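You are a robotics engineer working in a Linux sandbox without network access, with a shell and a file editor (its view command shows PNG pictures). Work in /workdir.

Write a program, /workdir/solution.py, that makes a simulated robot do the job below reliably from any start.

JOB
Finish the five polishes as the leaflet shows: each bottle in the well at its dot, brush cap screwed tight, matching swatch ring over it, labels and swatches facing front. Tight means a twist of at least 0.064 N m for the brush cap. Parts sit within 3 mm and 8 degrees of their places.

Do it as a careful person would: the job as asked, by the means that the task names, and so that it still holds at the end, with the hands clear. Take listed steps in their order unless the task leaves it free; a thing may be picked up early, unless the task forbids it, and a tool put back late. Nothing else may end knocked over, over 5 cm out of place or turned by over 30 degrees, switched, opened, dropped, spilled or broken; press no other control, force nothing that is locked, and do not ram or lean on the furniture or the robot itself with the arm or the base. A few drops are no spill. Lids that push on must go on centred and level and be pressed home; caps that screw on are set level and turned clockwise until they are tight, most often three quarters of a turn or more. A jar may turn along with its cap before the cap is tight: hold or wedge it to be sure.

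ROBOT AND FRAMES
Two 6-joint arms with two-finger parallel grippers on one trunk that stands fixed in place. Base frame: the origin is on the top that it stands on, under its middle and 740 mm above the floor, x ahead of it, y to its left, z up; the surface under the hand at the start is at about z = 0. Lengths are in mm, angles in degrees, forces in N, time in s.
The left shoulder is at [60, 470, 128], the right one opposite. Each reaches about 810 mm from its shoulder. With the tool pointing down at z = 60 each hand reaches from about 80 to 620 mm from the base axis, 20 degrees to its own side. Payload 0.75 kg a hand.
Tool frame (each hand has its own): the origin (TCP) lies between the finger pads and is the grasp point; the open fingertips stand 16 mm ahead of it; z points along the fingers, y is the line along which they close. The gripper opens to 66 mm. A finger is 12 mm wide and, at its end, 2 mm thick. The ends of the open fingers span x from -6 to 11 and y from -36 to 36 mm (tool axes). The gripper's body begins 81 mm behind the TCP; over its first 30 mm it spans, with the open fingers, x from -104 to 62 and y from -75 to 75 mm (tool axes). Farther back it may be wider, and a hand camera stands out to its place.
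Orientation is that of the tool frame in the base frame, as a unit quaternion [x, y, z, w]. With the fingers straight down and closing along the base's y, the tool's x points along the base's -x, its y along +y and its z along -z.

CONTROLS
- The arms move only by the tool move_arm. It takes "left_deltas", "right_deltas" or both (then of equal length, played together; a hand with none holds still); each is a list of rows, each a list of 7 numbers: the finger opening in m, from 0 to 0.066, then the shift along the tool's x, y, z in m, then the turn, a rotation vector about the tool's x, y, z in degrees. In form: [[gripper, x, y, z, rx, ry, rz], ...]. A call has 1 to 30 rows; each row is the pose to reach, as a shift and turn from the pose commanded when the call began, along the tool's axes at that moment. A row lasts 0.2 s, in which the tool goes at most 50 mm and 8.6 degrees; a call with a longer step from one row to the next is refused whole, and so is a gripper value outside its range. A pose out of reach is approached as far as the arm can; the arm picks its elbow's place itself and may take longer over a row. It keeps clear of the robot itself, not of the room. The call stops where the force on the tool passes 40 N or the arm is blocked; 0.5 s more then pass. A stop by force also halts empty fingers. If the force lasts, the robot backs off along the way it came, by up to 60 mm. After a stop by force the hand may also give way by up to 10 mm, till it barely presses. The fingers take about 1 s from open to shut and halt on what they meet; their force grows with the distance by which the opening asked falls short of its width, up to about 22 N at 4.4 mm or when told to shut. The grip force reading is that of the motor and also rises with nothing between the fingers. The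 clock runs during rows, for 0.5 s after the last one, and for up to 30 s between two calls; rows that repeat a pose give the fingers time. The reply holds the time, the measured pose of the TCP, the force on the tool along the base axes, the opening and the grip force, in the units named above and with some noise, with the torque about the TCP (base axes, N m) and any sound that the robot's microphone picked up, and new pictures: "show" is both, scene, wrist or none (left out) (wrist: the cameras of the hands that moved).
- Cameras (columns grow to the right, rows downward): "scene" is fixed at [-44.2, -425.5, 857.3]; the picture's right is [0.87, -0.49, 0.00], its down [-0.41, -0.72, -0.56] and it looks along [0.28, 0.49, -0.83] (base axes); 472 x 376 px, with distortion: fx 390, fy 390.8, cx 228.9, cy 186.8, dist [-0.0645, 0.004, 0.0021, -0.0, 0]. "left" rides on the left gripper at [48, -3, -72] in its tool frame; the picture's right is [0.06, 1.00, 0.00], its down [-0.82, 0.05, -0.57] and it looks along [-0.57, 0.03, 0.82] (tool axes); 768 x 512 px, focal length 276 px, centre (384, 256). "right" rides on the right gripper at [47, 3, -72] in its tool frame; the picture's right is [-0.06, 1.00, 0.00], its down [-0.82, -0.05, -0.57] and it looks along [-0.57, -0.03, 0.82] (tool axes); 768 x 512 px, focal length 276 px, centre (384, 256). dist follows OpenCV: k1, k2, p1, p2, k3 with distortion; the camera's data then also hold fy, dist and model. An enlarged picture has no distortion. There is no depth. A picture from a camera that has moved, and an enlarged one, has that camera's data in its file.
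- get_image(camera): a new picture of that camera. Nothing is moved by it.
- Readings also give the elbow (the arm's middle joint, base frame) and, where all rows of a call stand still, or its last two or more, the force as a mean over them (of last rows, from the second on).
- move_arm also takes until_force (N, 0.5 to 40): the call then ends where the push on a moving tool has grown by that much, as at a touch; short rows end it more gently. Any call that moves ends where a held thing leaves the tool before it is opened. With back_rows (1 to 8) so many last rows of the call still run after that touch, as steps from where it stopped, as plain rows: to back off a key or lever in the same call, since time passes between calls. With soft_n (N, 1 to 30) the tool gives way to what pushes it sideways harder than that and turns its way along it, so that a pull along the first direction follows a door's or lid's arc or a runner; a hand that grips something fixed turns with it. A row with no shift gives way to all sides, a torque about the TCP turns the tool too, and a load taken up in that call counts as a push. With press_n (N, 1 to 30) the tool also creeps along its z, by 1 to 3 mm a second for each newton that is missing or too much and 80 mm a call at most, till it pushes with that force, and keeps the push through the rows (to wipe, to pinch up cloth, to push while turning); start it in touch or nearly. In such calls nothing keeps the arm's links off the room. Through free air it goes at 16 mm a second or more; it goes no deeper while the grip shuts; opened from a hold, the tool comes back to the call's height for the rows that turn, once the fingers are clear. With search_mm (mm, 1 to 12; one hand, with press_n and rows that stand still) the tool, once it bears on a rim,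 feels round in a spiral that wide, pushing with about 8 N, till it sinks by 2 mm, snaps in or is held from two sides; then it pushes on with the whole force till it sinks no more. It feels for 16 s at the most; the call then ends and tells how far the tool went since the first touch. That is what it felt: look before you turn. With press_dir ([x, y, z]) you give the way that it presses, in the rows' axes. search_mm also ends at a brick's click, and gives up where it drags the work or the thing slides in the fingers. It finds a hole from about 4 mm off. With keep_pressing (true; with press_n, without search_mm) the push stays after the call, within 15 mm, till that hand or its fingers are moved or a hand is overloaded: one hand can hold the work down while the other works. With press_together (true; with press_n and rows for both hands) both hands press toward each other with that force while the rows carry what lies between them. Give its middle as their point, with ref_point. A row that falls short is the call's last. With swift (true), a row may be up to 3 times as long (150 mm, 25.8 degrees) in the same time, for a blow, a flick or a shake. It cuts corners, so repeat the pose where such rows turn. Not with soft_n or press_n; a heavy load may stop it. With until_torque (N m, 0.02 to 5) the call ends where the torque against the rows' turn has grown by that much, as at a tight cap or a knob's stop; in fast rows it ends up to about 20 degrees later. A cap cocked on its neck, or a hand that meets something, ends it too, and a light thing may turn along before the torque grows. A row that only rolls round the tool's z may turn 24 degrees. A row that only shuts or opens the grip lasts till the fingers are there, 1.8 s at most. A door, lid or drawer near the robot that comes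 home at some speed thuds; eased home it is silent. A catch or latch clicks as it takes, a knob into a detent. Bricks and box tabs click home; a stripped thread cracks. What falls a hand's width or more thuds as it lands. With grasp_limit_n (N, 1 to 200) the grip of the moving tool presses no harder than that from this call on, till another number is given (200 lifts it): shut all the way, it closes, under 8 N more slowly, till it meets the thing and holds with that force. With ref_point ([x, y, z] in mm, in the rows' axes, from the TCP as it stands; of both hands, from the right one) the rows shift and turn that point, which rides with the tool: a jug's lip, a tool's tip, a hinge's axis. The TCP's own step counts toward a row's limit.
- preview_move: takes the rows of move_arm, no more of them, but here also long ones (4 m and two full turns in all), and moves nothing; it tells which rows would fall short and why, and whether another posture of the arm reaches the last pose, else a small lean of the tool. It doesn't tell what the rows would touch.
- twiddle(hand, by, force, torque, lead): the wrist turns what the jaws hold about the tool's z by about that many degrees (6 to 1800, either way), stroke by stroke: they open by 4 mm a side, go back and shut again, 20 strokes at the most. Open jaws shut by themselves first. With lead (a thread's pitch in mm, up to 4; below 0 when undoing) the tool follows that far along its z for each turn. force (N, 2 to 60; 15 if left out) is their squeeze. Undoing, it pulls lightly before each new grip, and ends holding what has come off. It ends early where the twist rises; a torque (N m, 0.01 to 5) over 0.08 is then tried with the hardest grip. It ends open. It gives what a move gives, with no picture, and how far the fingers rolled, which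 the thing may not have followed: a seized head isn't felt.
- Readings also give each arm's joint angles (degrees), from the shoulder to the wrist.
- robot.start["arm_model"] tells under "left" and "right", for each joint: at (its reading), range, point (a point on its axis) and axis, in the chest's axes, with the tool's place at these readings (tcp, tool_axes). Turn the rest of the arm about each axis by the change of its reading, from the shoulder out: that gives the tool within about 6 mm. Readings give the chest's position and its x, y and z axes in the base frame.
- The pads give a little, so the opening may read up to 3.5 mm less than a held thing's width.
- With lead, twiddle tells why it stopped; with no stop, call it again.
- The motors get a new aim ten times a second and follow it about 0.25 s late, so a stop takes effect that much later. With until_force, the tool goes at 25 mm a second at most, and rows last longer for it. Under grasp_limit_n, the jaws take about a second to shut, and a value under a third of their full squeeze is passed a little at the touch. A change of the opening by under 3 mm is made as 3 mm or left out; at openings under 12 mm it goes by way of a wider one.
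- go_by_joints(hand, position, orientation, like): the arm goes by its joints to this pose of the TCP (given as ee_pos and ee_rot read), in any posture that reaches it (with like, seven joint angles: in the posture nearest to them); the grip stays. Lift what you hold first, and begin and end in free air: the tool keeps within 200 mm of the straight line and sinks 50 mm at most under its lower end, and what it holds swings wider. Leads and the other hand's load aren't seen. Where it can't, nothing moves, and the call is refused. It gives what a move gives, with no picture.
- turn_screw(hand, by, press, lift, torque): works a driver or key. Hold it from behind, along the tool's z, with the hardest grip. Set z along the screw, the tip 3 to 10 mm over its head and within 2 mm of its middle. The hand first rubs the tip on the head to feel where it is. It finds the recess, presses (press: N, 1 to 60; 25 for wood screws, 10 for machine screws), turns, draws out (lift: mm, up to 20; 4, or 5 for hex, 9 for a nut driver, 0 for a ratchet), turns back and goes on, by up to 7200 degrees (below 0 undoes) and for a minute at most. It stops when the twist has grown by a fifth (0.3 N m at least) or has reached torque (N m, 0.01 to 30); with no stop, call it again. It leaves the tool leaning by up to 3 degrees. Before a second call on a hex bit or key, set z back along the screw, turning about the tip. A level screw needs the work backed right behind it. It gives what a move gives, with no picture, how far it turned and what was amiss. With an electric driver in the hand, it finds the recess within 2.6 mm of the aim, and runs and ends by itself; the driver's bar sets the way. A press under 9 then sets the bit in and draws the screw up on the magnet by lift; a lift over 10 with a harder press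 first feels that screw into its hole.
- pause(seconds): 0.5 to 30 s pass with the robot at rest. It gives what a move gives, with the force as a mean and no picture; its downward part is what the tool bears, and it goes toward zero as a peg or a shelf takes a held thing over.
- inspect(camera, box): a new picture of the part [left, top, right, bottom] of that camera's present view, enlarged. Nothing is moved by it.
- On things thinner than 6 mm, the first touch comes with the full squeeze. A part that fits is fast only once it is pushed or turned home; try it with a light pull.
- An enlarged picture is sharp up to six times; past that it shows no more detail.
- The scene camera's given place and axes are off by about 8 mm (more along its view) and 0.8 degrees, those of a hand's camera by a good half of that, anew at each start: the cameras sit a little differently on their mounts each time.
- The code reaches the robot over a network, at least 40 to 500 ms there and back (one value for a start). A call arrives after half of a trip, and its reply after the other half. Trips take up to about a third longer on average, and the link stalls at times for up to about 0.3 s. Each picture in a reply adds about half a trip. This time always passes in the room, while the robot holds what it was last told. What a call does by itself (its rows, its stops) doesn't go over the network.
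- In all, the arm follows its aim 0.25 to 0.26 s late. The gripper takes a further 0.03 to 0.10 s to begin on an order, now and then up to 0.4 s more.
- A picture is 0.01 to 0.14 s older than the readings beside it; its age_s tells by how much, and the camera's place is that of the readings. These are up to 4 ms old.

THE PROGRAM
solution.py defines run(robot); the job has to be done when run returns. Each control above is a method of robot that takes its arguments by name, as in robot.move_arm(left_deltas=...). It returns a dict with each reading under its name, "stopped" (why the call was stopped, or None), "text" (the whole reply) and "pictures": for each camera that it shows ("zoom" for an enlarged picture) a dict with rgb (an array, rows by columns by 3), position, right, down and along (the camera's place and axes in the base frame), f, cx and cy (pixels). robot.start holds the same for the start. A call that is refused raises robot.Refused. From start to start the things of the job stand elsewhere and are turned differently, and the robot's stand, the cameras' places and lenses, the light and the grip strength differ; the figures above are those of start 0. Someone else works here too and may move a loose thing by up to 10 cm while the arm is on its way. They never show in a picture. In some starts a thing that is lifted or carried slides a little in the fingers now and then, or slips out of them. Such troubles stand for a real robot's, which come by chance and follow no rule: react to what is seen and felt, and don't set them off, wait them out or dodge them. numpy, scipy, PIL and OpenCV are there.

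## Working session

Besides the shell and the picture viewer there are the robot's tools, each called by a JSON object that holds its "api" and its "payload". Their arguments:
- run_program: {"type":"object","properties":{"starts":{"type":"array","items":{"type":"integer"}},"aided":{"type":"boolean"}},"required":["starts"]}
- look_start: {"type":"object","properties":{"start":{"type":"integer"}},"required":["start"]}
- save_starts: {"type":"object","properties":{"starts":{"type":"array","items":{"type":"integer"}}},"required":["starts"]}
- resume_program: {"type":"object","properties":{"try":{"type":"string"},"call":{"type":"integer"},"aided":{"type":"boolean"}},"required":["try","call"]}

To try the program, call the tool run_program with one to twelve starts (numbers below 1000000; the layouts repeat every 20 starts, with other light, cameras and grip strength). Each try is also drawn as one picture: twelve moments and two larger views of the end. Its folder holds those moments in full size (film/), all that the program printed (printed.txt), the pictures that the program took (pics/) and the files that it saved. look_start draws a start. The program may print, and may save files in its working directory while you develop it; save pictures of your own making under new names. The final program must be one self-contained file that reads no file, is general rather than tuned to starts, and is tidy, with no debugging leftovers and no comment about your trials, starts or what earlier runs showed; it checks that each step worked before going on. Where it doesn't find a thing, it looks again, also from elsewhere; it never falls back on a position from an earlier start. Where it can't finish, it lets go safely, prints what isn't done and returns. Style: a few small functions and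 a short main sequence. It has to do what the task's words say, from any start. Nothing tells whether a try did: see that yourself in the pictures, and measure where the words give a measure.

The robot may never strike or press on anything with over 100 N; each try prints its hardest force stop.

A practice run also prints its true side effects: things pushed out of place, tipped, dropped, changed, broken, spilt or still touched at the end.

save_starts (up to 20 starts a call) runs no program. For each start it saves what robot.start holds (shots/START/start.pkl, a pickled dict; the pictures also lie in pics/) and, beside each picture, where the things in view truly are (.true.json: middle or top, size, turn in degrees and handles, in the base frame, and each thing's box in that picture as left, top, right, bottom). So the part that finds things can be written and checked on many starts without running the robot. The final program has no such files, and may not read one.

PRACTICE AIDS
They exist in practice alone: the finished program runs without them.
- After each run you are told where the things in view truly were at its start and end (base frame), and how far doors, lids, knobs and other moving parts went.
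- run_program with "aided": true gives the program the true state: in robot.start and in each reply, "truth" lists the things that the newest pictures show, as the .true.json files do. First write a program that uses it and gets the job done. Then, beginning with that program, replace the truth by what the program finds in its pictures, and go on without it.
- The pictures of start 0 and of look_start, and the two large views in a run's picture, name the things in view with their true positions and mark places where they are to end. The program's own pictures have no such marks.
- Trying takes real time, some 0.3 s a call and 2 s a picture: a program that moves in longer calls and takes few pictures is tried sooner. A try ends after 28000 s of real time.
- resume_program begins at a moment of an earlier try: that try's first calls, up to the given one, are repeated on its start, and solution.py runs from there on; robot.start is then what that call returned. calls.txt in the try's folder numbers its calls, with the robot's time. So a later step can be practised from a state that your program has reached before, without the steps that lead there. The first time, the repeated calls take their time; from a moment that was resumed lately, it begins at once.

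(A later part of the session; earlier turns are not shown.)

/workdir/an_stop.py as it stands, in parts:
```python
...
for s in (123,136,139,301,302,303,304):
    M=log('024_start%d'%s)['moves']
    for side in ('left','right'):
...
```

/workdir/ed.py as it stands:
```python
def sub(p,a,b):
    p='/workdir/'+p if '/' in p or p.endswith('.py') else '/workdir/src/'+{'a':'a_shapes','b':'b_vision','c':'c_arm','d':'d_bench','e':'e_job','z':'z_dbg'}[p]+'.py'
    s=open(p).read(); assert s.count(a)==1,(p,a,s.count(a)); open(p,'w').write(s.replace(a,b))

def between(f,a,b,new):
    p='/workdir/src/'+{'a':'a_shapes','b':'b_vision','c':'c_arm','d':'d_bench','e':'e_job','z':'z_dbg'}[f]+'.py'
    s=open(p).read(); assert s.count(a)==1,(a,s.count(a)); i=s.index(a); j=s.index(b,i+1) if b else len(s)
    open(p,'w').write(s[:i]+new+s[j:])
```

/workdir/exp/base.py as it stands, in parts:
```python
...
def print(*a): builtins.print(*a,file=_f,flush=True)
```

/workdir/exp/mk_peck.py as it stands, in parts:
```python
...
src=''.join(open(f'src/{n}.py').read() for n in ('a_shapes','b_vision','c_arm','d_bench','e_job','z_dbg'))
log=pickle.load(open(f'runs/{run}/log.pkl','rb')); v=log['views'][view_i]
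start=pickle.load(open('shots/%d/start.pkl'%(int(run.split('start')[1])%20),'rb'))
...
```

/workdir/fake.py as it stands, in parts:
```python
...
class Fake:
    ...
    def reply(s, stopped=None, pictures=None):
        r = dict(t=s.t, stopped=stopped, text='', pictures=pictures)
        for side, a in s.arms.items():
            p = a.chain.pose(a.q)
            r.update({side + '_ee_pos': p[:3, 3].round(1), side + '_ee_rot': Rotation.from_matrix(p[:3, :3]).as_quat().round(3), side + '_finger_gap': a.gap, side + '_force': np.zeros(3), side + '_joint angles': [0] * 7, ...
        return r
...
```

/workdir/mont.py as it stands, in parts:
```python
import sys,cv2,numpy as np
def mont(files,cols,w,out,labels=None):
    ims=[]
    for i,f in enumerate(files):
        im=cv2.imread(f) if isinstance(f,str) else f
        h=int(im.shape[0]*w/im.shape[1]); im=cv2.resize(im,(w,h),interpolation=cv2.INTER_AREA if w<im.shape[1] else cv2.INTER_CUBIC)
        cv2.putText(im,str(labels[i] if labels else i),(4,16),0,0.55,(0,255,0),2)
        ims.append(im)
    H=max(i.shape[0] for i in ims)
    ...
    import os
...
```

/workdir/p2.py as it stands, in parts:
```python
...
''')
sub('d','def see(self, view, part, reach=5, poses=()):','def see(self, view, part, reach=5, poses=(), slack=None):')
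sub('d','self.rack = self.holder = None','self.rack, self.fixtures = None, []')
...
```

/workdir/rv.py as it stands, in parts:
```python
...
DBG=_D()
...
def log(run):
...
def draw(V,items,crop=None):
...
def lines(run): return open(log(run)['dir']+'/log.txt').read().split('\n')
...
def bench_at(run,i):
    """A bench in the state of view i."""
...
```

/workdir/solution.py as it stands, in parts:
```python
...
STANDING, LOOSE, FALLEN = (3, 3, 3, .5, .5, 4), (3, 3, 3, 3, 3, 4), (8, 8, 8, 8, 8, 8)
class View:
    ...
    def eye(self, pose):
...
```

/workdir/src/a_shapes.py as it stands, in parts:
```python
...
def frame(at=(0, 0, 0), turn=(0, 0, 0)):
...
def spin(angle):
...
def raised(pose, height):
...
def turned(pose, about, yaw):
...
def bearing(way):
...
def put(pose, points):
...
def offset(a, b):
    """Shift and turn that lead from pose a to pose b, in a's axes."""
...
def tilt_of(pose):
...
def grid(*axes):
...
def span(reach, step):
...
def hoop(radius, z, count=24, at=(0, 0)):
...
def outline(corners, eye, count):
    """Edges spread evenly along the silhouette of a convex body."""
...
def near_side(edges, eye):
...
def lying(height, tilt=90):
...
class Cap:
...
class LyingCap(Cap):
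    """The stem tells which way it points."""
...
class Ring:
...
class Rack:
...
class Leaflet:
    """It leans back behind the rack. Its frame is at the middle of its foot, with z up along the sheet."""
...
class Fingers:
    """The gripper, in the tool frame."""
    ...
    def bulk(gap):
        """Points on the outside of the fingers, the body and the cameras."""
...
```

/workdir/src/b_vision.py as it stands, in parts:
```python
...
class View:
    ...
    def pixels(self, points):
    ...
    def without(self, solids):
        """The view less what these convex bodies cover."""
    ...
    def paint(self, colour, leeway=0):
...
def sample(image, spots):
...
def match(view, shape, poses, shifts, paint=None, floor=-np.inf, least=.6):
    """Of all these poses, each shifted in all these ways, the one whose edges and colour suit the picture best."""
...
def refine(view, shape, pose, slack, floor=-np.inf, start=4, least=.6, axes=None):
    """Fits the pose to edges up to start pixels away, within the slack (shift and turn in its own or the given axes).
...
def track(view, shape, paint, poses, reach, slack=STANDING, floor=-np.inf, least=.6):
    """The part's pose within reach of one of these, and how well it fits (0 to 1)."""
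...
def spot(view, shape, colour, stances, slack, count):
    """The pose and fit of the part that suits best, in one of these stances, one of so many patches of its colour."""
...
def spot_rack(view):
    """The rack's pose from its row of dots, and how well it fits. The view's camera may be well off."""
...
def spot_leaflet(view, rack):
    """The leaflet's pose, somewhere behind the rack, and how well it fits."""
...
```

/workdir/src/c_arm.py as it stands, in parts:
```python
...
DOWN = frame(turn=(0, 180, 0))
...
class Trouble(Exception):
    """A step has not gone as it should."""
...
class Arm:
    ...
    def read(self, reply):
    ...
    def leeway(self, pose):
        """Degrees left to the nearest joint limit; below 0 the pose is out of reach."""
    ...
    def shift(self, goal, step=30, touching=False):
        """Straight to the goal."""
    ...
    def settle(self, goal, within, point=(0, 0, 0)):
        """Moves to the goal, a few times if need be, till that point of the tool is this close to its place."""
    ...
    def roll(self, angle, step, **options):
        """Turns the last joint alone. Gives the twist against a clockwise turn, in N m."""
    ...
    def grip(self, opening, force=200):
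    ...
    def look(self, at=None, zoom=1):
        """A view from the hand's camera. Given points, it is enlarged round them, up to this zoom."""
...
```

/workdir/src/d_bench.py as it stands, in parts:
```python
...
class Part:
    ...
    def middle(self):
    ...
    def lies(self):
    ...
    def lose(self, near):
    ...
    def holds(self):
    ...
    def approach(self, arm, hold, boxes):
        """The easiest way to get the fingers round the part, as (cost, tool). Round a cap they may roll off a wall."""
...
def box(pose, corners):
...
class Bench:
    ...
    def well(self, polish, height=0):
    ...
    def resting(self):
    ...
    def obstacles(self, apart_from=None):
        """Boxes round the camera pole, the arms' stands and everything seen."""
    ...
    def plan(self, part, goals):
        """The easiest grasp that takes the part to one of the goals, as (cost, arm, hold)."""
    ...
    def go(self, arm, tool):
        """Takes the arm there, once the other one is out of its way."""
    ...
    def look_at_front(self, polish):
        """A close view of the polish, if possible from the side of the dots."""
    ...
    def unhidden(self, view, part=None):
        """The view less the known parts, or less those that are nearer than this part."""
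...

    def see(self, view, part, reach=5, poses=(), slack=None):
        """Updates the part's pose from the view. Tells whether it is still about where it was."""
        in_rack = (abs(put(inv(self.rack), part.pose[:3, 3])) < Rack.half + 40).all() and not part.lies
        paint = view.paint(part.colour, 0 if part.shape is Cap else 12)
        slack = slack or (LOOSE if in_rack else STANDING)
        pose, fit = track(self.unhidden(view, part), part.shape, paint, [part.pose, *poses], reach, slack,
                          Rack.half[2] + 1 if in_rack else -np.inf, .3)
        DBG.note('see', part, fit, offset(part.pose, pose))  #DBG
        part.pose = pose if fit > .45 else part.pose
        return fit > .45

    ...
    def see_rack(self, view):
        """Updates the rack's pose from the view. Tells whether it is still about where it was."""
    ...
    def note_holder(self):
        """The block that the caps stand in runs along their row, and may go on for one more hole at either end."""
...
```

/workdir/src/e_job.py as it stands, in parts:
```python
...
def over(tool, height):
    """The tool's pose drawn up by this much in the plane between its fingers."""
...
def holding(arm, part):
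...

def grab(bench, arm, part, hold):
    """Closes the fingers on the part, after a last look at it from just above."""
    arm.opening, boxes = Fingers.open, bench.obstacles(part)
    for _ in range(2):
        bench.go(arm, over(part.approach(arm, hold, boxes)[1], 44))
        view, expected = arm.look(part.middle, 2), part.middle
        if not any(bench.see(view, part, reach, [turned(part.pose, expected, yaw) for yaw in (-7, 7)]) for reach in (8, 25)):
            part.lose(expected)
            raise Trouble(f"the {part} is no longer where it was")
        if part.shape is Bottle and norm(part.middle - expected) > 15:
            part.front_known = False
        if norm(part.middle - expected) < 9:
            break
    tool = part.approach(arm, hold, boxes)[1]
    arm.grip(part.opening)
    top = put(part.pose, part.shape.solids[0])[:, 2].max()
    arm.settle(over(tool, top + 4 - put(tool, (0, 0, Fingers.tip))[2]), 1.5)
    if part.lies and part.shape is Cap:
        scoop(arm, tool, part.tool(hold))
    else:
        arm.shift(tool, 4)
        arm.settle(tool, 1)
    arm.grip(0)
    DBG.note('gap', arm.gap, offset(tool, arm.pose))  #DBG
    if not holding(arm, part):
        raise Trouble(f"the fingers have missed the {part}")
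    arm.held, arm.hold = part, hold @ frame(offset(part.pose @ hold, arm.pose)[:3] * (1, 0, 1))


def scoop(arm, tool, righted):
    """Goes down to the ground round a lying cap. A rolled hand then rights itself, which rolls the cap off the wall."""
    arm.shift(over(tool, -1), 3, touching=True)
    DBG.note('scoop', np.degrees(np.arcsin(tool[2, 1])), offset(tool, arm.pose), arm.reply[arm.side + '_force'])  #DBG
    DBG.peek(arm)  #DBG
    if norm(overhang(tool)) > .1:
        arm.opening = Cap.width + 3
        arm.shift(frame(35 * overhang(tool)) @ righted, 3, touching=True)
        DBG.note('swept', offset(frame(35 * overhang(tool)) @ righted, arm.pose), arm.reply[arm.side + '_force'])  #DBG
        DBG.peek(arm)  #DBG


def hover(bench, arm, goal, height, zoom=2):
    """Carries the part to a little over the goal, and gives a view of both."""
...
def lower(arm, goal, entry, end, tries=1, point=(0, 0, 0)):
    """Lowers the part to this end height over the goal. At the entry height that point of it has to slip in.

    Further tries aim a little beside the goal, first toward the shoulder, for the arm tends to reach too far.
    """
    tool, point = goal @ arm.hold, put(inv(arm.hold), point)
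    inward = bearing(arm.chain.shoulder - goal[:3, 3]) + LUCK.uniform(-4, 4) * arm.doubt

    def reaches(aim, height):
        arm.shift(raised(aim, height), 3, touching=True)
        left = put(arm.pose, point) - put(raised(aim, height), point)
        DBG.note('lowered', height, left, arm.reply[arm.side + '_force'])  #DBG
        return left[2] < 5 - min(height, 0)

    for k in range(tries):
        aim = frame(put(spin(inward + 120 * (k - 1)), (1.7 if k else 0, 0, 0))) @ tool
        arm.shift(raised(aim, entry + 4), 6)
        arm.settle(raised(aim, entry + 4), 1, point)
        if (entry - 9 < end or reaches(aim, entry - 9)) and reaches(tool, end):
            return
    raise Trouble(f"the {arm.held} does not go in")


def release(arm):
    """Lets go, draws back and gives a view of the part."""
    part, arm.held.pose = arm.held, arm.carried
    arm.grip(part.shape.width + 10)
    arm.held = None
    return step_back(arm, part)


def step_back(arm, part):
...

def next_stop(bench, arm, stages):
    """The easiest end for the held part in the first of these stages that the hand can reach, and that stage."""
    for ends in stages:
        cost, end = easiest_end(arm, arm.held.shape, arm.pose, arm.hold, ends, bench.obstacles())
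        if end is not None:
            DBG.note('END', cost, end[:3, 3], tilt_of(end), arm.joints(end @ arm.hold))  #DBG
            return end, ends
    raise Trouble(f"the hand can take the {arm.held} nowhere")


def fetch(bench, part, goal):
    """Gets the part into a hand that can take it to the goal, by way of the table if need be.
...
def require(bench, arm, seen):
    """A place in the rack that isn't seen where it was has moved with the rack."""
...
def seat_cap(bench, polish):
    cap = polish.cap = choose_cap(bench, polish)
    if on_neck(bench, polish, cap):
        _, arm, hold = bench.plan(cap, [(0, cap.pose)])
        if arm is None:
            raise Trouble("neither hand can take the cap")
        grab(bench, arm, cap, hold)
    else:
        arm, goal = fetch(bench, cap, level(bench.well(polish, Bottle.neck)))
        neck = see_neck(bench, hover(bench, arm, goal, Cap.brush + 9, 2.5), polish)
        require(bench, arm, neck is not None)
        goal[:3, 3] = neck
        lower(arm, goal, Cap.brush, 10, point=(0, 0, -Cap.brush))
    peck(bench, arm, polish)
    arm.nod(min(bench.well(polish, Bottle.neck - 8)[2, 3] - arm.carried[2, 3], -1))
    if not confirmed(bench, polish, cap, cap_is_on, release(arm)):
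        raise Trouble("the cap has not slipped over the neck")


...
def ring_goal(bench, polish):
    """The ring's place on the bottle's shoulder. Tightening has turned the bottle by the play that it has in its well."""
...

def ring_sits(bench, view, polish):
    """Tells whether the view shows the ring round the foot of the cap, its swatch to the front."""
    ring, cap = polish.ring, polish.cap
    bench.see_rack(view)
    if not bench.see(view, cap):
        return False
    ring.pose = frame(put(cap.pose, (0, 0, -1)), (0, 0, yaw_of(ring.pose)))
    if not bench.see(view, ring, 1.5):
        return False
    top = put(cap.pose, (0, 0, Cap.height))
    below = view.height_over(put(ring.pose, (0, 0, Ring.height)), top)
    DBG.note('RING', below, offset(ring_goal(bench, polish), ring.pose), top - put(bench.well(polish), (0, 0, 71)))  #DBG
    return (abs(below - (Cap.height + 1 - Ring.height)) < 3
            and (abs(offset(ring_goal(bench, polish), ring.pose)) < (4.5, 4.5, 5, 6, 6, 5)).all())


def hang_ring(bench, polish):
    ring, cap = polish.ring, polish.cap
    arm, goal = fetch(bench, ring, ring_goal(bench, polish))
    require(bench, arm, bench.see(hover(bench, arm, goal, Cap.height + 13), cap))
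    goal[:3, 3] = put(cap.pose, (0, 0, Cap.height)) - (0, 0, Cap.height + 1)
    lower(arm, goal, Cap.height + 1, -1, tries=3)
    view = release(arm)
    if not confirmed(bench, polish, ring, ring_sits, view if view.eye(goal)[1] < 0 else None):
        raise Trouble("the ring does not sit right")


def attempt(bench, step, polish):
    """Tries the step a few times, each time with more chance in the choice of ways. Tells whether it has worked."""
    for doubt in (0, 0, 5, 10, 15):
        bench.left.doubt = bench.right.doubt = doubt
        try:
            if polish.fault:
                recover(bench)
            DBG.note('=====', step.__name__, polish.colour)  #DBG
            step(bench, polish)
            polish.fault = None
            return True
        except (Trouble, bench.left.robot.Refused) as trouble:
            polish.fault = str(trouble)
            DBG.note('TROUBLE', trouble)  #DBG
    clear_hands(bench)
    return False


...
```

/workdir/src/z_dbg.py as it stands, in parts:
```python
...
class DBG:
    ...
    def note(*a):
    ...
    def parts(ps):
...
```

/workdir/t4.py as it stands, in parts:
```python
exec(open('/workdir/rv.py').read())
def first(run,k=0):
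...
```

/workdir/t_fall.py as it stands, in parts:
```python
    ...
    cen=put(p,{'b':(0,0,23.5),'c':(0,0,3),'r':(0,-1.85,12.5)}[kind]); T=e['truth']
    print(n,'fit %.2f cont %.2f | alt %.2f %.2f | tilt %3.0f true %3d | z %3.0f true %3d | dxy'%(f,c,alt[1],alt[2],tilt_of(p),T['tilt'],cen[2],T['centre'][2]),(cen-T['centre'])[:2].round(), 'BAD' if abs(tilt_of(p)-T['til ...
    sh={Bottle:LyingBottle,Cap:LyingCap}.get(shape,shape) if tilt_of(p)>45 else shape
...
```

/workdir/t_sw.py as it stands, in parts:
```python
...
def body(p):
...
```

View /workdir/m.jpg

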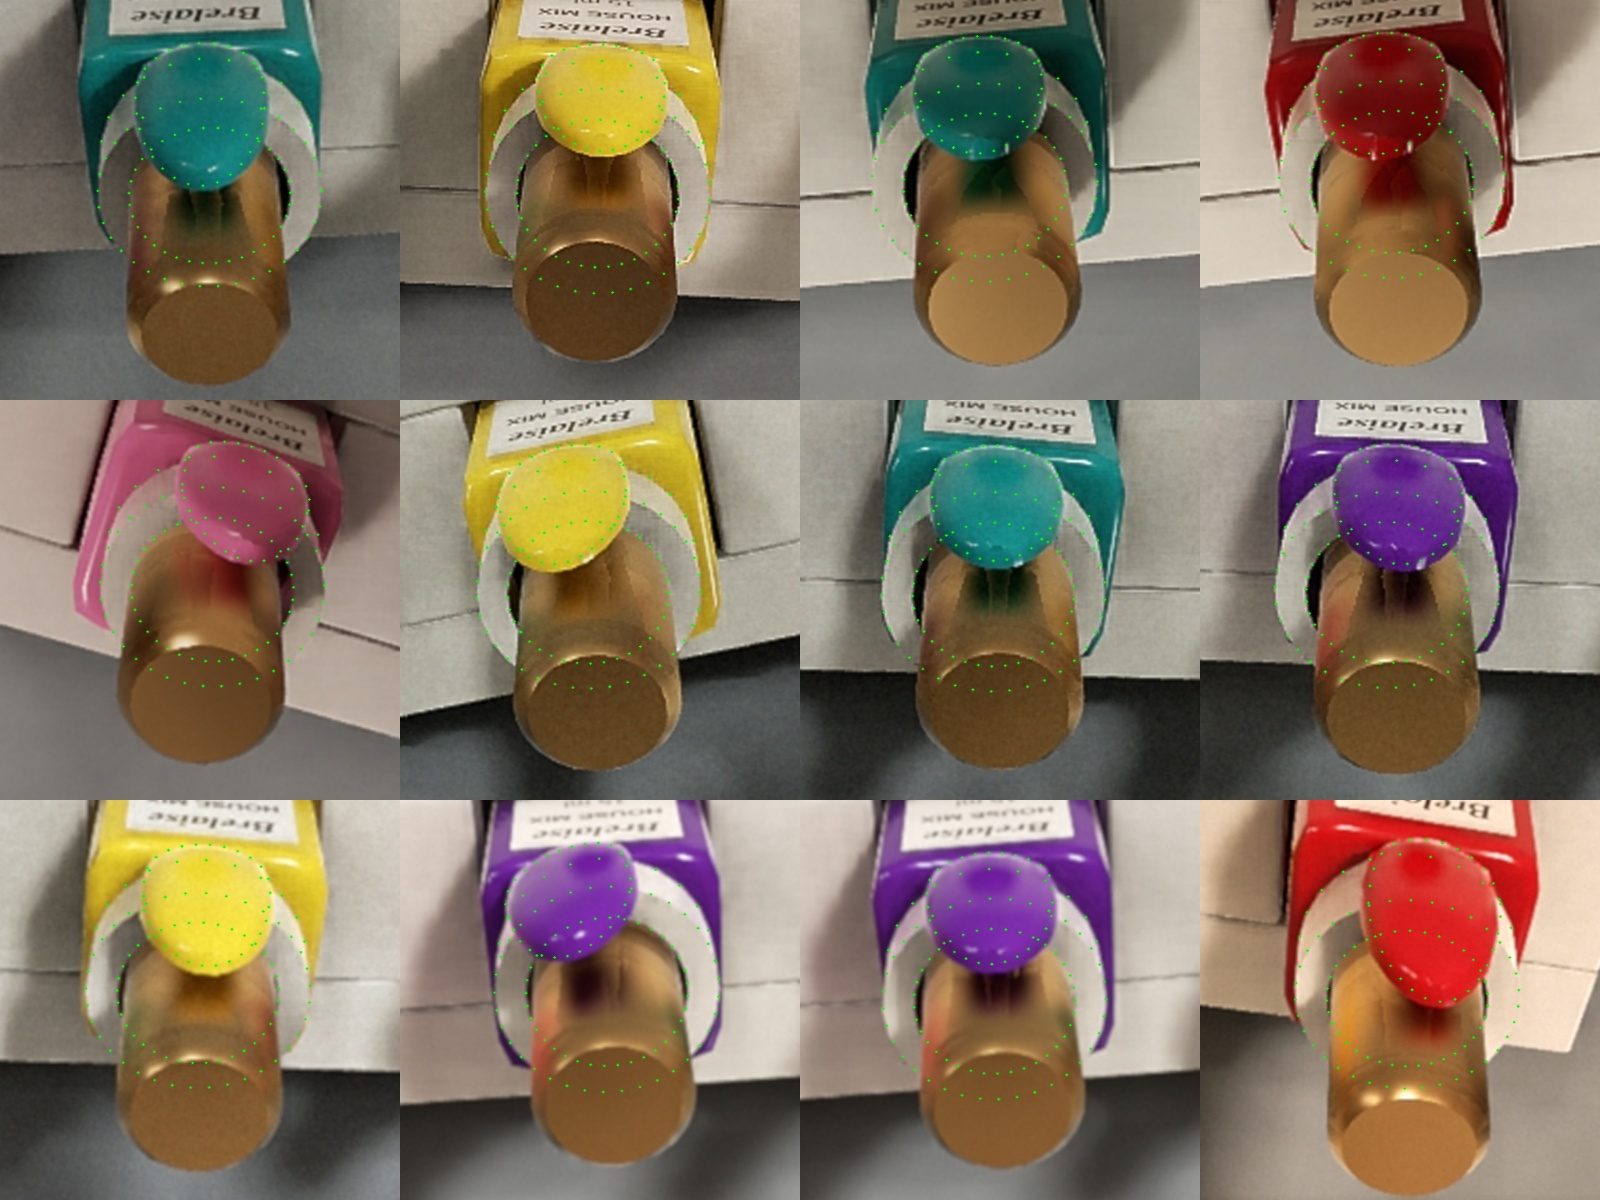

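```bash
cd /workdir && cat > p3.py <<'EOF'
from ed import sub, between
sub('d','''        slack = slack or (LOOSE if in_rack else STANDING)
        pose, fit = track(self.unhidden(view, part), part.shape, paint, [part.pose, *poses], reach, slack,
                          Rack.half[2] + 1 if in_rack else -np.inf, .3)
''','''        pose, fit = track(self.unhidden(view, part), part.shape, paint, [part.pose, *poses], reach,
                          LOOSE if in_rack else STANDING, Rack.half[2] + 1 if in_rack else -np.inf, .3)
''')
sub('d','def see(self, view, part, reach=5, poses=(), slack=None):','def see(self, view, part, reach=5, poses=()):')
between('e','def grab(','def scoop(','''def grab(bench, arm, part, hold):
    """Takes hold of the part, after a last look at it from just above."""
    arm.opening, boxes = Fingers.open, bench.obstacles(part)
    for _ in range(2):
        bench.go(arm, over(part.approach(arm, hold, boxes)[1], 44))
        view, expected = arm.look(part.middle, 2), part.middle
        if not any(bench.see(view, part, reach, [turned(part.pose, expected, yaw) for yaw in (-7, 7)]) for reach in (8, 25)):
            part.lose(expected)
            raise Trouble(f"the {part} is no longer where it was")
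        if part.shape is Bottle and norm(part.middle - expected) > 15:
            part.front_known = False
        if norm(part.middle - expected) < 9:
            break
    cost, tool = part.approach(arm, hold, boxes)
    if cost == np.inf:
        raise Trouble(f"there is no room for that grasp of the {part}")
    pinch(arm, part, tool, hold)
    arm.held, arm.hold = part, hold @ frame(offset(part.pose @ hold, arm.pose)[:3] * (1, 0, 1))


def pinch(arm, part, tool, hold):
    """Lowers the fingers round the part and shuts them."""
    arm.grip(part.opening)
    top = put(part.pose, part.shape.solids[0])[:, 2].max()
    arm.settle(over(tool, top + 4 - put(tool, (0, 0, Fingers.tip))[2]), 1.5)
    if part.lies and part.shape is Cap:
        scoop(arm, tool, part.tool(hold))
    else:
        arm.shift(tool, 4)
        arm.settle(tool, 1)
    arm.grip(0)
    DBG.note('gap', arm.gap, offset(tool, arm.pose))  #DBG
    if not holding(arm, part):
        raise Trouble(f"the fingers have missed the {part}")


''')
between('e','    def reaches(aim, height):','def release(','''    for k in range(tries):
        aim = frame(put(spin(inward + 120 * (k - 1)), (1.7 if k else 0, 0, 0))) @ tool
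        arm.shift(raised(aim, entry + 4), 6)
        arm.settle(raised(aim, entry + 4), 1, point)
        trial = max(entry - 9, end)
        arm.shift(raised(aim, trial), 3, touching=True)
        DBG.note('lowered', trial, put(arm.pose, point) - put(raised(aim, trial), point), arm.reply[arm.side + '_force'])  #DBG
        if (put(arm.pose, point) - put(aim, point))[2] < max(trial, 0) + 5:
            if trial > end:
                arm.shift(raised(tool, end), 3, touching=True)
                DBG.note('lowered', end, put(arm.pose, point) - put(raised(tool, end), point), arm.reply[arm.side + '_force'])  #DBG
            return
    raise Trouble(f"the {arm.held} does not go in")


''')
sub('e','''LUCK.uniform(-4, 4) * arm.doubt

''','''LUCK.uniform(-4, 4) * arm.doubt
''')
sub('e','''        _, arm, hold = bench.plan(cap, [(0, cap.pose)])
        if arm is None:
            raise Trouble("neither hand can take the cap")
        grab(bench, arm, cap, hold)
''','''        arm, hold = grasp_in_place(bench, cap)
        grab(bench, arm, cap, hold)
''')
sub('e','''def next_stop(''','''def grasp_in_place(bench, part):
    _, arm, hold = bench.plan(part, [(0, part.pose)])
    if arm is None:
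        raise Trouble(f"neither hand can take the {part}")
    return arm, hold


def next_stop(''')
between('e','def ring_sits(','def attempt(','''def ring_is_on(bench, polish):
    """Looks from the front whether the ring lies on the bottle's shoulder, and notes how it is turned."""
    view = bench.look_at_front(polish)
    bench.see_rack(view)
    goal = ring_goal(bench, polish)
    view = view.without([put(goal, Cap.body[Cap.body[:, 2] > 0])])
    pose, fit = track(view, Ring, view.paint(polish.colour, 12), [goal], 2.5, (2, 2, .5, .3, .3, 4), least=.3)
    DBG.note('RING', fit, offset(goal, pose))  #DBG
    if fit < .45 or norm(offset(goal, pose)[:3]) > 4:
        return False
    polish.ring.pose = pose
    return True


def drop_ring(bench, polish):
    ring, cap = polish.ring, polish.cap
    arm, goal = fetch(bench, ring, ring_goal(bench, polish))
    require(bench, arm, bench.see(hover(bench, arm, goal, Cap.height + 13), cap))
    goal[:3, 3] = put(cap.pose, (0, 0, Cap.height)) - (0, 0, Cap.height + 1)
    lower(arm, goal, Cap.height + 1, -1, tries=3)
    release(arm)
    ring.lose(goal[:3, 3])


def turn_ring(bench, polish, angle):
    """Turns the ring clockwise where it lies. If lifted, it could jam on the cap and take the bottle along."""
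    ring, cap = polish.ring, polish.cap
    arm, hold = grasp_in_place(bench, ring)
    arm.opening = Fingers.open
    bench.go(arm, over(ring.pose @ hold, 44))
    require(bench, arm, bench.see(arm.look(cap.middle, 2), cap, 10))
    ring.pose[:2, 3] = cap.middle[:2]
    pinch(arm, ring, ring.pose @ hold, hold)
    arm.roll(angle, 3)
    arm.grip(ring.opening)
    step_back(arm, ring)


def hang_ring(bench, polish):
    ring = polish.ring
    may_be_on = ring.pose is None or ring in bench.resting() and norm(offset(ring_goal(bench, polish), ring.pose)[:2]) < 20
    if not (may_be_on and ring_is_on(bench, polish)):
        drop_ring(bench, polish)
        if not ring_is_on(bench, polish):
            raise Trouble("the ring is not down on its bottle")
    for _ in range(3):
        angle = offset(ring_goal(bench, polish), ring.pose)[5]
        if abs(angle) < 4.5:
            return
        turn_ring(bench, polish, angle)
        if not ring_is_on(bench, polish):
            break
    raise Trouble("the swatch does not face the front")


''')
EOF
python3 p3.py && cat > t3.py <<'EOF'
exec(open('/workdir/rv.py').read())
cases=[]
for run in sorted(glob.glob('runs/02[45]_start*')):
    run=run[5:]; col=None
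    for l in lines(run) if os.path.exists(f'runs/{run}/log.pkl') else []:
        w=l.split()
        if 'hang_ring' in l and '=====' in l: col=w[-1]
        if len(w)>3 and w[3]=='RING': cases.append((run,int(w[2][1:]),col,l[l.index('RING'):][:52]))
out=[]
for run,i,col,txt in cases:
    V,v=view(run,i); b,arm=bench_at(run,i); p=b.polishes[Rack.colours.index(col)]; ring=p.ring
    b.see_rack(V); goal=ring_goal(b,p)
    if V.eye(goal)[1]>0: continue
    def chk(goal,col):
        U=V.without([put(goal, Cap.body[Cap.body[:, 2] > 0])])
        return track(U,Ring,V.paint(col,12),[goal],2.5,(2,2,.5,.3,.3,4),least=.3)
    pose,fit=chk(goal,col)
    # a neighbour with no ring yet
    neg=[chk(ring_goal(b,q),q.colour)[1] for q in b.polishes if abs(q.index-p.index)==1 and (q.ring.pose is None or norm(q.ring.pose[:3,3]-b.well(q,36)[:3,3])>30)]
    out.append('%s %d %s z%.1f %.2f %s neg %s'%(run[9:],i,col[:3],V.zoom,fit,np.round(offset(goal,pose)[[0,1,5]],1),np.round(neg,2)))
for a,c in zip(out[::2],out[1::2]): print(a.ljust(64),c)
EOF
python3 t3.py
```

```text
123 114 tea z2.0 0.64 [-1.2  0.7  0.7] neg [0.39 0.31]           123 130 yel z2.5 0.67 [ 0.3 -0.   1.2] neg []
136 176 tea z2.0 0.64 [ 1.8 -1.3 -1.3] neg [0. 0.]               136 179 red z2.0 0.65 [ 0.8 -1.8  0.8] neg [0.]
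136 199 pin z2.0 0.56 [-1.3 -0.8  6. ] neg [0.]                  139 183 yel z2.0 0.59 [ 1.4 -0.5 -0.9] neg [0. 0.]
139 189 tea z2.0 0.66 [ 0.8  0.3 -0.1] neg [0.]                  139 213 pur z2.0 0.63 [ 1.6  0.2 -3.2] neg [0.]
301 88 red z2.5 0.61 [ 0.7  0.1 -1.1] neg [0.4]                  301 94 yel z2.0 0.54 [ 0.2  0.1 -1.7] neg [0.]
301 108 pur z2.5 0.66 [-0.9 -0.2 12.2] neg [0.34 0.28]           301 132 pur z2.5 0.61 [ 0.7  1.  -0.3] neg [0.3]
302 387 red z2.0 0.52 [-1.   0.7 -1.4] neg [0.2]                 302 390 yel z2.0 0.59 [-1.5  1.3 -0.2] neg [0.25]
302 393 tea z2.0 0.63 [-1.7  0.1 -2.3] neg [0.]                  303 209 red z2.0 0.66 [-0.9 -1.5 -0.3] neg [0.34]
303 231 pur z2.0 0.59 [-0.4 -0.4 16.2] neg [0.38 0.35]           304 374 red z2.0 0.63 [ 0.4 -0.7  3. ] neg [0.]
312 140 red z2.5 0.66 [-0.8 -1.  -1.1] neg [0.32]                312 143 yel z2.0 0.57 [-0.3  0.8 -0.8] neg [0.24]
312 145 yel z2.5 0.58 [-0.2  0.9 -1.1] neg [0.39]                312 150 tea z2.0 0.49 [-0.1 -0.9  4.7] neg [0.]
312 153 pur z2.0 0.52 [-0.6 -0.2  1.5] neg [0.14]                312 158 pin z2.5 0.53 [-1.   0.8  2.2] neg []
317 155 red z2.0 0.62 [ 0.9  0.4 -1.2] neg [0.]                  317 159 yel z2.0 0.57 [-1.1  0.4 -1.9] neg [0.27]
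317 162 tea z2.0 0.53 [-0.8  0.7 -3.9] neg [0.29]                317 164 tea z2.5 0.64 [-0.9  0.7 -3.1] neg [0.34]
320 93 pin z2.5 0.66 [-0.1 -1.2 -0.3] neg [0.29]                 320 101 pur z2.5 0.65 [-0.  -1.8  0.7] neg [0.27]
320 106 tea z2.5 0.64 [ 1.  -1.4  0.3] neg [0.3]                 320 109 yel z2.0 0.66 [ 1.2 -0.6  1.4] neg [0.]
320 114 red z2.5 0.70 [-1.  -1.   1.1] neg []                    321 110 red z2.0 0.57 [ 0.2 -0.7 -0.8] neg [0.]
321 118 yel z2.5 0.59 [ 0.8  0.6 -2.1] neg [0.33]                321 121 tea z2.0 0.53 [-1.   1.3 -3.9] neg [0.27]
321 124 pur z2.0 0.61 [-0.6 -0.1 -2.4] neg [0.37]                321 127 pin z2.0 0.62 [-0.2 -0.5  0.3] neg []
326 103 pin z2.5 0.71 [-0.3  0.3  2.3] neg [0.44]                326 111 pur z2.5 0.71 [-0.3 -1.3 -0.1] neg [0.42]
326 116 tea z2.5 0.75 [ 0.1 -0.5  5.2] neg [0.41]                326 121 tea z2.5 0.67 [ 0.2 -1.8 -2.4] neg [0.45]
326 124 yel z2.0 0.62 [-1.  -1.3  1.5] neg [0.27]                326 129 red z2.5 0.57 [ 0.2 -1.2  5.1] neg []
```

```bash
cd /workdir && cat > p4.py <<'EOF'
from ed import sub, between
sub('a','''        return np.vstack([hoop(13.5, Ring.height, 36), hoop(9.75, Ring.height, 36),
                          near_side(hoop(13.5, 0), eye), outline(Ring.body, eye, 28)])
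''','''        hoops = np.vstack([hoop(13.5, Ring.height, 36), hoop(9.75, Ring.height, 36), near_side(hoop(13.5, 0), eye)])
        rays = eye - hoops[:, :3]
        x, _, z = (hoops[:, :3] + rays * (-14.4 - hoops[:, 1:2]) / rays[:, 1:2]).T
        behind_swatch = (eye[1] < -14.4) & (np.hypot(x / 7.3, (z - 13) / 13.5) < 1)
        return np.vstack([hoops[~behind_swatch], outline(Ring.body, eye, 28)])
''')
sub('e','''    DBG.note('RING', fit, offset(goal, pose))  #DBG
    if fit < .45 or norm(offset(goal, pose)[:3]) > 4:
''','''    white = sample(view.paint("white"), view.pixels(put(pose, grid((-11.2, 11.2), (-4, -2, 0, 2), [Ring.height])))).mean()
    DBG.note('RING', fit, white, offset(goal, pose))  #DBG
    if fit < .45 or white < .4 or norm(offset(goal, pose)[:3]) > 4:
''')
EOF
python3 p4.py && python3 - <<'EOF'
s=open('/workdir/t3.py').read()
s=s.replace("return track(U,Ring,V.paint(col,12),[goal],2.5,(2,2,.5,.3,.3,4),least=.3)","""pose,fit=track(U,Ring,V.paint(col,12),[goal],2.5,(2,2,.5,.3,.3,4),least=.3)
        return pose,np.round([fit,sample(V.paint('white'),V.pixels(put(pose,grid((-11.2,11.2),(-4,-2,0,2),[9])))).mean()],2)""").replace("%.2f %s neg","%s %s neg").replace("np.round(neg,2)","np.ravel(neg)").replace('ljust(64)','ljust(78)')
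exec(s)
EOF
```

```text
123 114 tea z2.0 [0.71 0.53] [-1.1  0.3  1.5] neg [0.4  0.46 0.37 0.38]        123 130 yel z2.5 [0.77 1.  ] [0.3 0.  0.9] neg []
136 176 tea z2.0 [0.76 0.84] [ 1.8 -1.3 -1.4] neg [0. 0. 0. 0.]                136 179 red z2.0 [0.73 1.  ] [ 0.8 -1.7  0.7] neg [0.   0.38]
136 199 pin z2.0 [0.67 1.  ] [-1.3 -0.8  5.8] neg [0. 0.]                      139 183 yel z2.0 [0.73 1.  ] [ 1.4 -0.4 -0.8] neg [0.   0.93 0.   0.  ]
139 189 tea z2.0 [0.72 1.  ] [0.8 0.4 1.8] neg [0. 0.]                         139 213 pur z2.0 [0.79 1.  ] [ 1.6  0.4 -3.8] neg [0. 0.]
301 88 red z2.5 [0.71 1.  ] [0.7 0.  0.6] neg [0.53 0.12]                      301 94 yel z2.0 [0.71 1.  ] [ 0.3  0.  -2.7] neg [0.   0.12]
301 108 pur z2.5 [0.77 1.  ] [-0.9 -0.2 12.3] neg [0.37 0.12 0.26 0.12]        301 132 pur z2.5 [0.66 1.  ] [ 0.7  1.2 -1.9] neg [0.4 0. ]
302 387 red z2.0 [0.58 0.93] [-1.   0.7 -1.4] neg [0.23 0.5 ]                  302 390 yel z2.0 [0.74 0.52] [-1.5  1.3 -0.2] neg [0. 0.]
302 393 tea z2.0 [0.72 0.5 ] [-1.7 -0.  -2.2] neg [0.   0.12]                  303 209 red z2.0 [0.67 1.  ] [-0.9 -1.5 -0.1] neg [0.47 0.5 ]
303 231 pur z2.0 [0.59 0.8 ] [-0.5 -0.2 16.1] neg [0.35 0.32 0.42 0.5 ]        304 374 red z2.0 [0.75 1.  ] [ 0.4 -0.5  3.3] neg [0.  0.5]
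312 140 red z2.5 [0.73 0.88] [-0.8 -0.8 -1.9] neg [0.37 0.  ]                  312 143 yel z2.0 [0.74 1.  ] [-0.3  0.8 -0.8] neg [0.25 0.43]
312 145 yel z2.5 [0.71 0.88] [-0.2  0.9 -1.2] neg [0.4  0.25]                  312 150 tea z2.0 [0.68 1.  ] [-0.1 -0.5  3.3] neg [0. 0.]
312 153 pur z2.0 [0.67 1.  ] [-0.5  0.3  2.1] neg [0.08 0.  ]                  312 158 pin z2.5 [0.64 1.  ] [-1.2  1.1  2.2] neg []
317 155 red z2.0 [0.74 1.  ] [ 0.9  0.5 -0.5] neg [0. 0.]                      317 159 yel z2.0 [0.67 1.  ] [-1.1  0.4 -2. ] neg [0.27 0.68]
317 162 tea z2.0 [0.65 1.  ] [-0.8  0.7 -3.9] neg [0.3  0.25]                  317 164 tea z2.5 [0.76 1.  ] [-0.9  0.8 -3.2] neg [0.3  0.38]
320 93 pin z2.5 [0.78 1.  ] [-0.1 -1.1 -0.1] neg [0.33 0.25]                   320 101 pur z2.5 [0.7 1. ] [ 0.  -1.9  0.7] neg [0.27 0.28]
320 106 tea z2.5 [0.75 0.62] [ 1.  -1.4  0.2] neg [0.31 0.25]                  320 109 yel z2.0 [0.81 0.5 ] [ 1.2 -0.7  1.3] neg [0. 0.]
320 114 red z2.5 [0.73 1.  ] [-1.  -0.9  1.3] neg []                           321 110 red z2.0 [0.66 1.  ] [ 0.1 -0.6 -0.9] neg [0. 0.]
321 118 yel z2.5 [0.73 1.  ] [ 0.8  0.6 -2. ] neg [0.29 0.25]                  321 121 tea z2.0 [0.58 1.  ] [-1.   1.2 -3.8] neg [0.3  0.38]
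321 124 pur z2.0 [0.73 1.  ] [-0.5 -0.3 -1.7] neg [0.37 0.38]                  321 127 pin z2.0 [0.79 1.  ] [-0.2 -0.6  0.3] neg []
326 103 pin z2.5 [0.78 1.  ] [-0.3  0.3  2.3] neg [0.47 0.  ]                  326 111 pur z2.5 [0.77 0.75] [-0.3 -1.3  0.1] neg [0.41 0.  ]
326 116 tea z2.5 [0.76 0.89] [ 0.1 -0.5  4.8] neg [0.4 0. ]                    326 121 tea z2.5 [0.73 0.75] [ 0.2 -1.7 -2.3] neg [0.38 0.  ]
326 124 yel z2.0 [0.73 1.  ] [-1.  -1.3  1.6] neg [0.3 0.5]                    326 129 red z2.5 [0.69 1.  ] [ 0.2 -1.1  5.1] neg []
```

```bash
cd /workdir && python3 - <<'EOF'
from ed import sub
sub('e','if fit < .45 or white < .4 or norm(offset(goal, pose)[:3]) > 4:','if fit * min(1, 2 * white) < .5 or norm(offset(goal, pose)[:3]) > 4:')
EOF
cat > t_ly.py <<'EOF'
exec(open('/workdir/rv.py').read())
def leaflet(run):
    L=log(run); rack=next(v['rack'] for v in L['views'] if v['rack'] is not None)
    V,v=view(run,0); pose,fit=spot_rack(V); V.camera=rack@inv(pose)@V.camera
    return box(spot_leaflet(V,rack)[0],Leaflet.corners)
for run in ['025_start%d'%s for s in (308,314,322,321,312,317)]+['024_start%d'%s for s in (303,304,307)]:
    L=log(run)
    close=[int(l.split()[2][1:]) for l in lines(run) if 'stray gold cap 2.5' in l]
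    first=next(k for k,v in enumerate(L['views']) if sum(p is not None for p in v['parts'][5:10])>=5 )
    b,arm=bench_at(run,first); b.fixtures.append(leaflet(run)); b.note_holder(); H=b.fixtures[1][0]
    c=[c for c in b.caps if c.lies][-1]; old=c.pose
    i=close[-1] if close and close[-1]<=first else max([k for k in close if k<=first],default=first-1); V,v=view(run,i); c.pose=None
    pose,fit=spot(b.unhidden(V),Cap,'gold',Cap.fallen,FALLEN,2); c.pose=pose
    print(run,i,'fit %.2f'%fit,c.middle,'holder frame',put(H,c.middle)[:2],'axis',(H@c.pose)[:3,2])
    for l in lines(run):
        if 'PLAN gold' in l and float(l.split('lean ')[1].split()[0])>80:
            k=int(l.split()[2][1:])+1; V,v=view(run,k)
            b2,_=bench_at(run,k); c2=b2.parts[b.parts.index(c)]; c2.pose=c.pose.copy()
            po,f=track(b2.unhidden(V,c2),Cap,V.paint('gold'),[turned(c.pose,c.middle,a) for a in (0,-7,7)],8,STANDING,-np.inf,.3)
            print('     grab look',k,'%.2f'%f,put(H,put(po,(0,0,17)))[:2],(H@po)[:3,2]); break
    for o in b.caps:
        if o is not c: o.pose=None
    boxes=b.obstacles(c); a=b.right
    for h in c.holds():
        cost,tool=c.approach(a,h,boxes)
        if cost<np.inf:
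            pts=put(tool,Fingers.bulk(c.opening)); rooms=(abs(pts@boxes[0][:,:3,:3].transpose(0,2,1)+boxes[0][:,None,:3,3])-boxes[1]).max(2).min(1)
            print('     lean %.0f cost %.0f roll %.0f leaflet %.0f holder %.1f min %.1f leeway %.0f'%(tilt_of(h@DOWN),cost,np.degrees(np.arcsin(tool[2,1])),rooms[1],rooms[2],rooms.min(),a.leeway(tool)))
EOF
python3 t_ly.py
```

```text
025_start308 54 fit 0.72 [ 371.37 -178.32   15.01] holder frame [109.21 -28.43] axis [-0.98 -0.2  -0.  ]
     lean 90 cost 38 roll -12 leaflet 7 holder -5.0 min -5.0 leeway 38
     lean 90 cost 39 roll 12 leaflet 9 holder -5.3 min -5.3 leeway 38
025_start314 48 fit 0.80 [ 391.16 -334.13   14.98] holder frame [ 34.53 -24.07] axis [-1.   -0.09 -0.  ]
     lean 90 cost 39 roll -23 leaflet 48 holder -4.5 min -4.5 leeway 41
     lean 90 cost 39 roll 23 leaflet 47 holder -4.6 min -4.6 leeway 41
025_start322 53 fit 0.73 [ 409.04 -410.77   14.98] holder frame [-44.62 -24.94] axis [-0.99  0.15  0.  ]
     grab look 111 0.54 [-42.03 -23.3 ] [-0.99  0.14  0.  ]
     lean 90 cost 36 roll -23 leaflet 123 holder -3.5 min -3.5 leeway 41
     lean 90 cost 35 roll 23 leaflet 83 holder -3.3 min -3.3 leeway 41
025_start321 39 fit 0.58 [ 282.11 -295.25   15.01] holder frame [-38.32  25.48] axis [ 0.99 -0.13  0.  ]
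     grab look 72 0.49 [-36.62  26.54] [ 1.   -0.07 -0.  ]
     lean 90 cost 34 roll -23 leaflet 183 holder -2.9 min -2.9 leeway 17
     lean 90 cost 43 roll 12 leaflet 190 holder -6.7 min -6.7 leeway 15
025_start312 63 fit 0.64 [ 364.46 -231.22   15.  ] holder frame [92.83 26.54] axis [ 1.    0.01 -0.  ]
     grab look 84 0.34 [94.5  22.53] [ 0.99 -0.13 -0.  ]
     lean 90 cost 29 roll -23 leaflet 100 holder -1.3 min -1.3 leeway 21
     lean 90 cost 36 roll 23 leaflet 100 holder -1.3 min -1.3 leeway 8
025_start317 48 fit 0.76 [ 420.5  -420.93   14.99] holder frame [-61.85 -24.15] axis [-1.    0.05 -0.  ]
     grab look 118 0.51 [-60.99 -22.16] [-1.    0.01 -0.  ]
     lean 90 cost 37 roll -23 leaflet 104 holder -3.9 min -3.9 leeway 40
     lean 90 cost 37 roll 23 leaflet 53 holder -3.8 min -3.8 leeway 40Traceback (most recent call last):
  File "/workdir/t_ly.py", line 14, in <module>
    print(run,i,'fit %.2f'%fit,c.middle,'holder frame',put(H,c.middle)[:2],'axis',(H@c.pose)[:3,2])
                               ^^^^^^^^
  File "<string>", line 21, in middle
  File "<string>", line 42, in put
TypeError: 'NoneType' object is not subscriptable
```

```bash
cd /workdir && cat > t5.py <<'EOF'
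exec(open('/workdir/rv.py').read())
ims=[]
for s,ks in ((321,(39,72)),(312,(63,84)),(322,(53,111)),(317,(48,118))):
    run='025_start%d'%s
    for k in ks:
        V,v=view(run,k); b,arm=bench_at(run,k+1); c=[c for c in b.caps if c.pose is not None and c.lies][-1]
        guess=frame((*c.middle[:2],15),(0,0,bearing(c.pose[:3,2])+90))@lying(0)@frame((0,0,-17))
        out=[]
        for z in (9,12,15,18):
            ray=c.middle-V.camera[:3,3]; g=frame(ray*(z-c.middle[2])/ray[2]+(0,0,c.middle[2]-15))@guess
            out.append(track(b.unhidden(V,c),Cap,V.paint('gold'),[turned(g,c.middle,a) for a in (0,-7,7)],8,STANDING,-np.inf,.3))
        print(s,k,[round(f,2) for _,f in out])
        ims.append(draw(V,[(LyingCap,out[2][0])],(c.middle,36)))
ims=[cv2.resize(i,(450,450)) for i in ims]
cv2.imwrite('m.jpg',np.vstack([np.hstack(ims[0::2]),np.hstack(ims[1::2])]))
EOF
python3 t5.py
```

```text
321 39 [np.float64(0.46), np.float64(0.42), np.float64(0.57), np.float64(0.37)]
321 72 [np.float64(0.45), np.float64(0.37), np.float64(0.39), np.float64(0.25)]
312 63 [np.float64(0.51), np.float64(0.5), np.float64(0.49), np.float64(0.45)]
312 84 [np.float64(0.43), np.float64(0.34), np.float64(0.24), np.float64(0.32)]
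322 53 [np.float64(0.52), np.float64(0.67), np.float64(0.74), np.float64(0.56)]
322 111 [np.float64(0.61), np.float64(0.62), np.float64(0.54), np.float64(0.45)]
317 48 [np.float64(0.68), np.float64(0.76), np.float64(0.71), np.float64(0.64)]
317 118 [np.float64(0.58), np.float64(0.63), np.float64(0.5), np.float64(0.43)]
```

View /workdir/m.jpg

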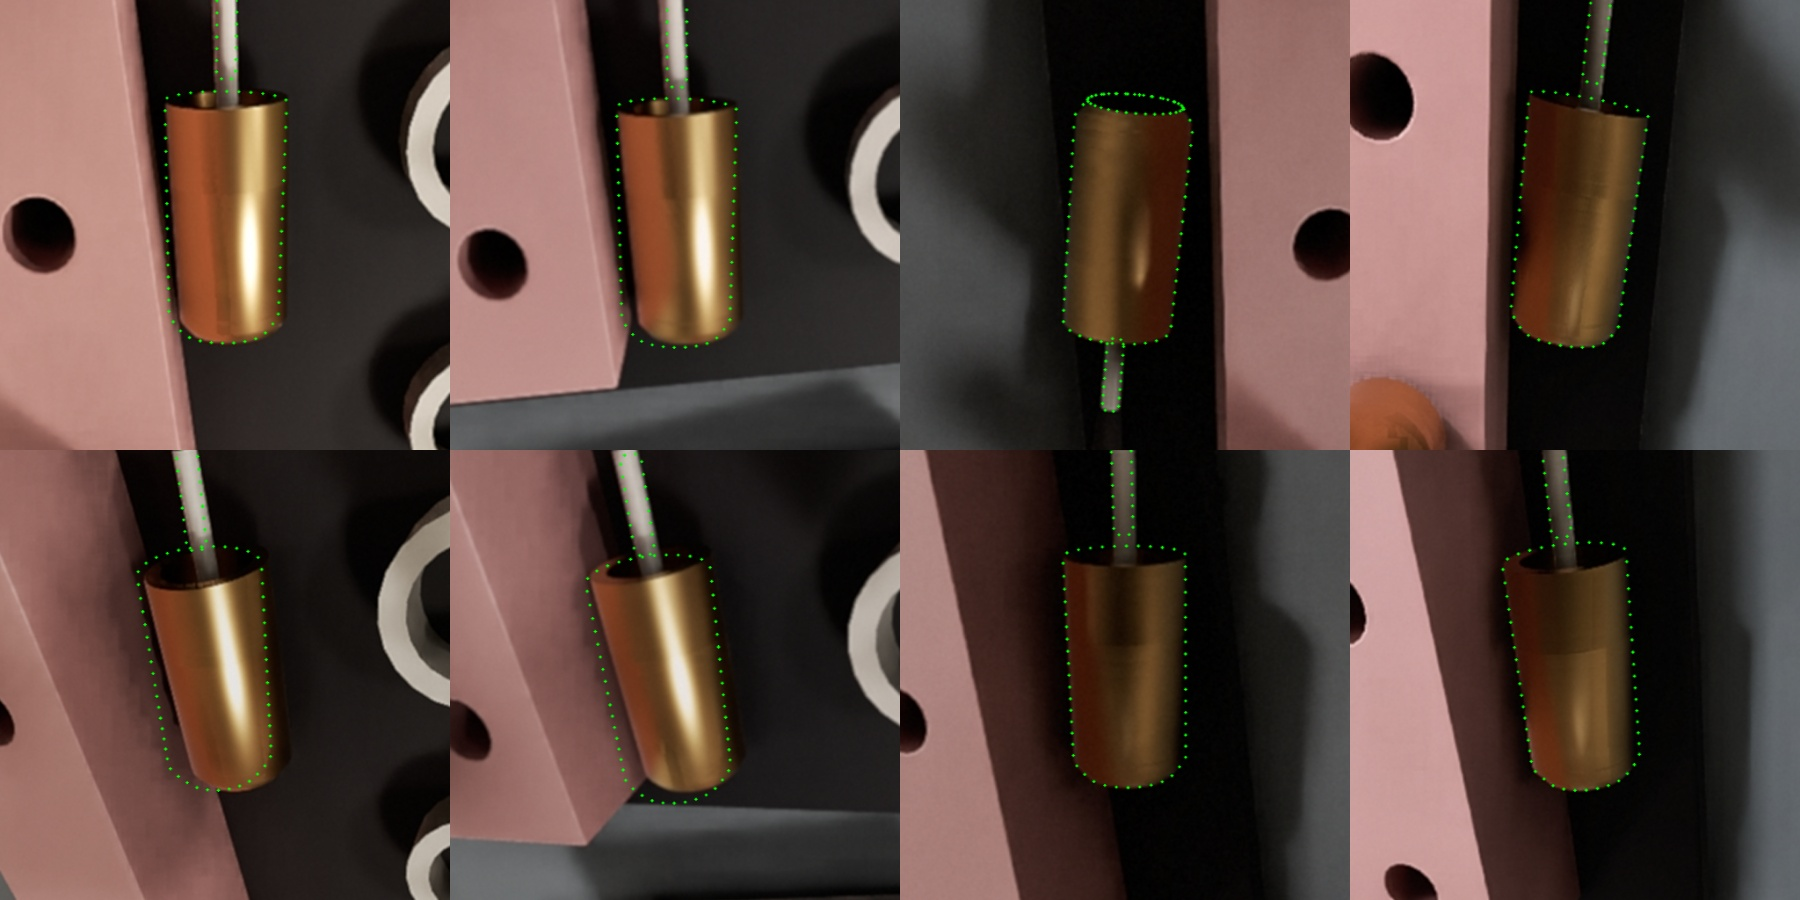

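```bash
cd /workdir && cat > p5.py <<'EOF'
from ed import sub, between
sub('a','''    stem = np.vstack([hoop(1.4, -15, 12), hoop(1.4, -3, 12)])[:, :3]

    @staticmethod
    def edges(eye):
        return np.vstack([Cap.edges(eye), outline(LyingCap.stem, eye, 20)])
''','''    stem = np.vstack([hoop(1.4, -15, 12), hoop(1.4, -3, 12)])[:, :3]

    @staticmethod
    def edges(eye):
        body = Cap.edges(eye)
        return np.vstack([body[body[:, 2] > .5], near_side(hoop(9, 0), eye), outline(LyingCap.stem, eye, 20)])
''')
sub('b','''    if shape is LyingCap:
        pose, fit = pose @ spin(''','''    if shape is LyingCap:
        poses = [turned(pose, put(pose, shape.middle), yaw) for yaw in span(9, 1.5)]
        pose = match(view, shape, poses, grid(span(2.5, .5), span(2.5, .5), [0]), paint, floor)
        pose, fit = refine(view, shape, pose, slack, floor, 2, least)
        pose, fit = pose @ spin(''')
sub('b','(8, .1, 8, .1, 8, .1)','(8, .3, 8, .1, 8, .1)')
EOF
python3 p5.py; python3 t5.py | sed 's/np.float64//g'
```

```text
321 39 [(0.63), (0.47), (0.62), (0.39)]
321 72 [(0.41), (0.32), (0.6), (0.33)]
312 63 [(0.49), (0.58), (0.47), (0.5)]
312 84 [(0.51), (0.45), (0.33), (0.32)]
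322 53 [(0.55), (0.74), (0.75), (0.56)]
322 111 [(0.61), (0.62), (0.65), (0.43)]
317 48 [(0.61), (0.7), (0.83), (0.66)]
317 118 [(0.57), (0.63), (0.55), (0.51)]
```

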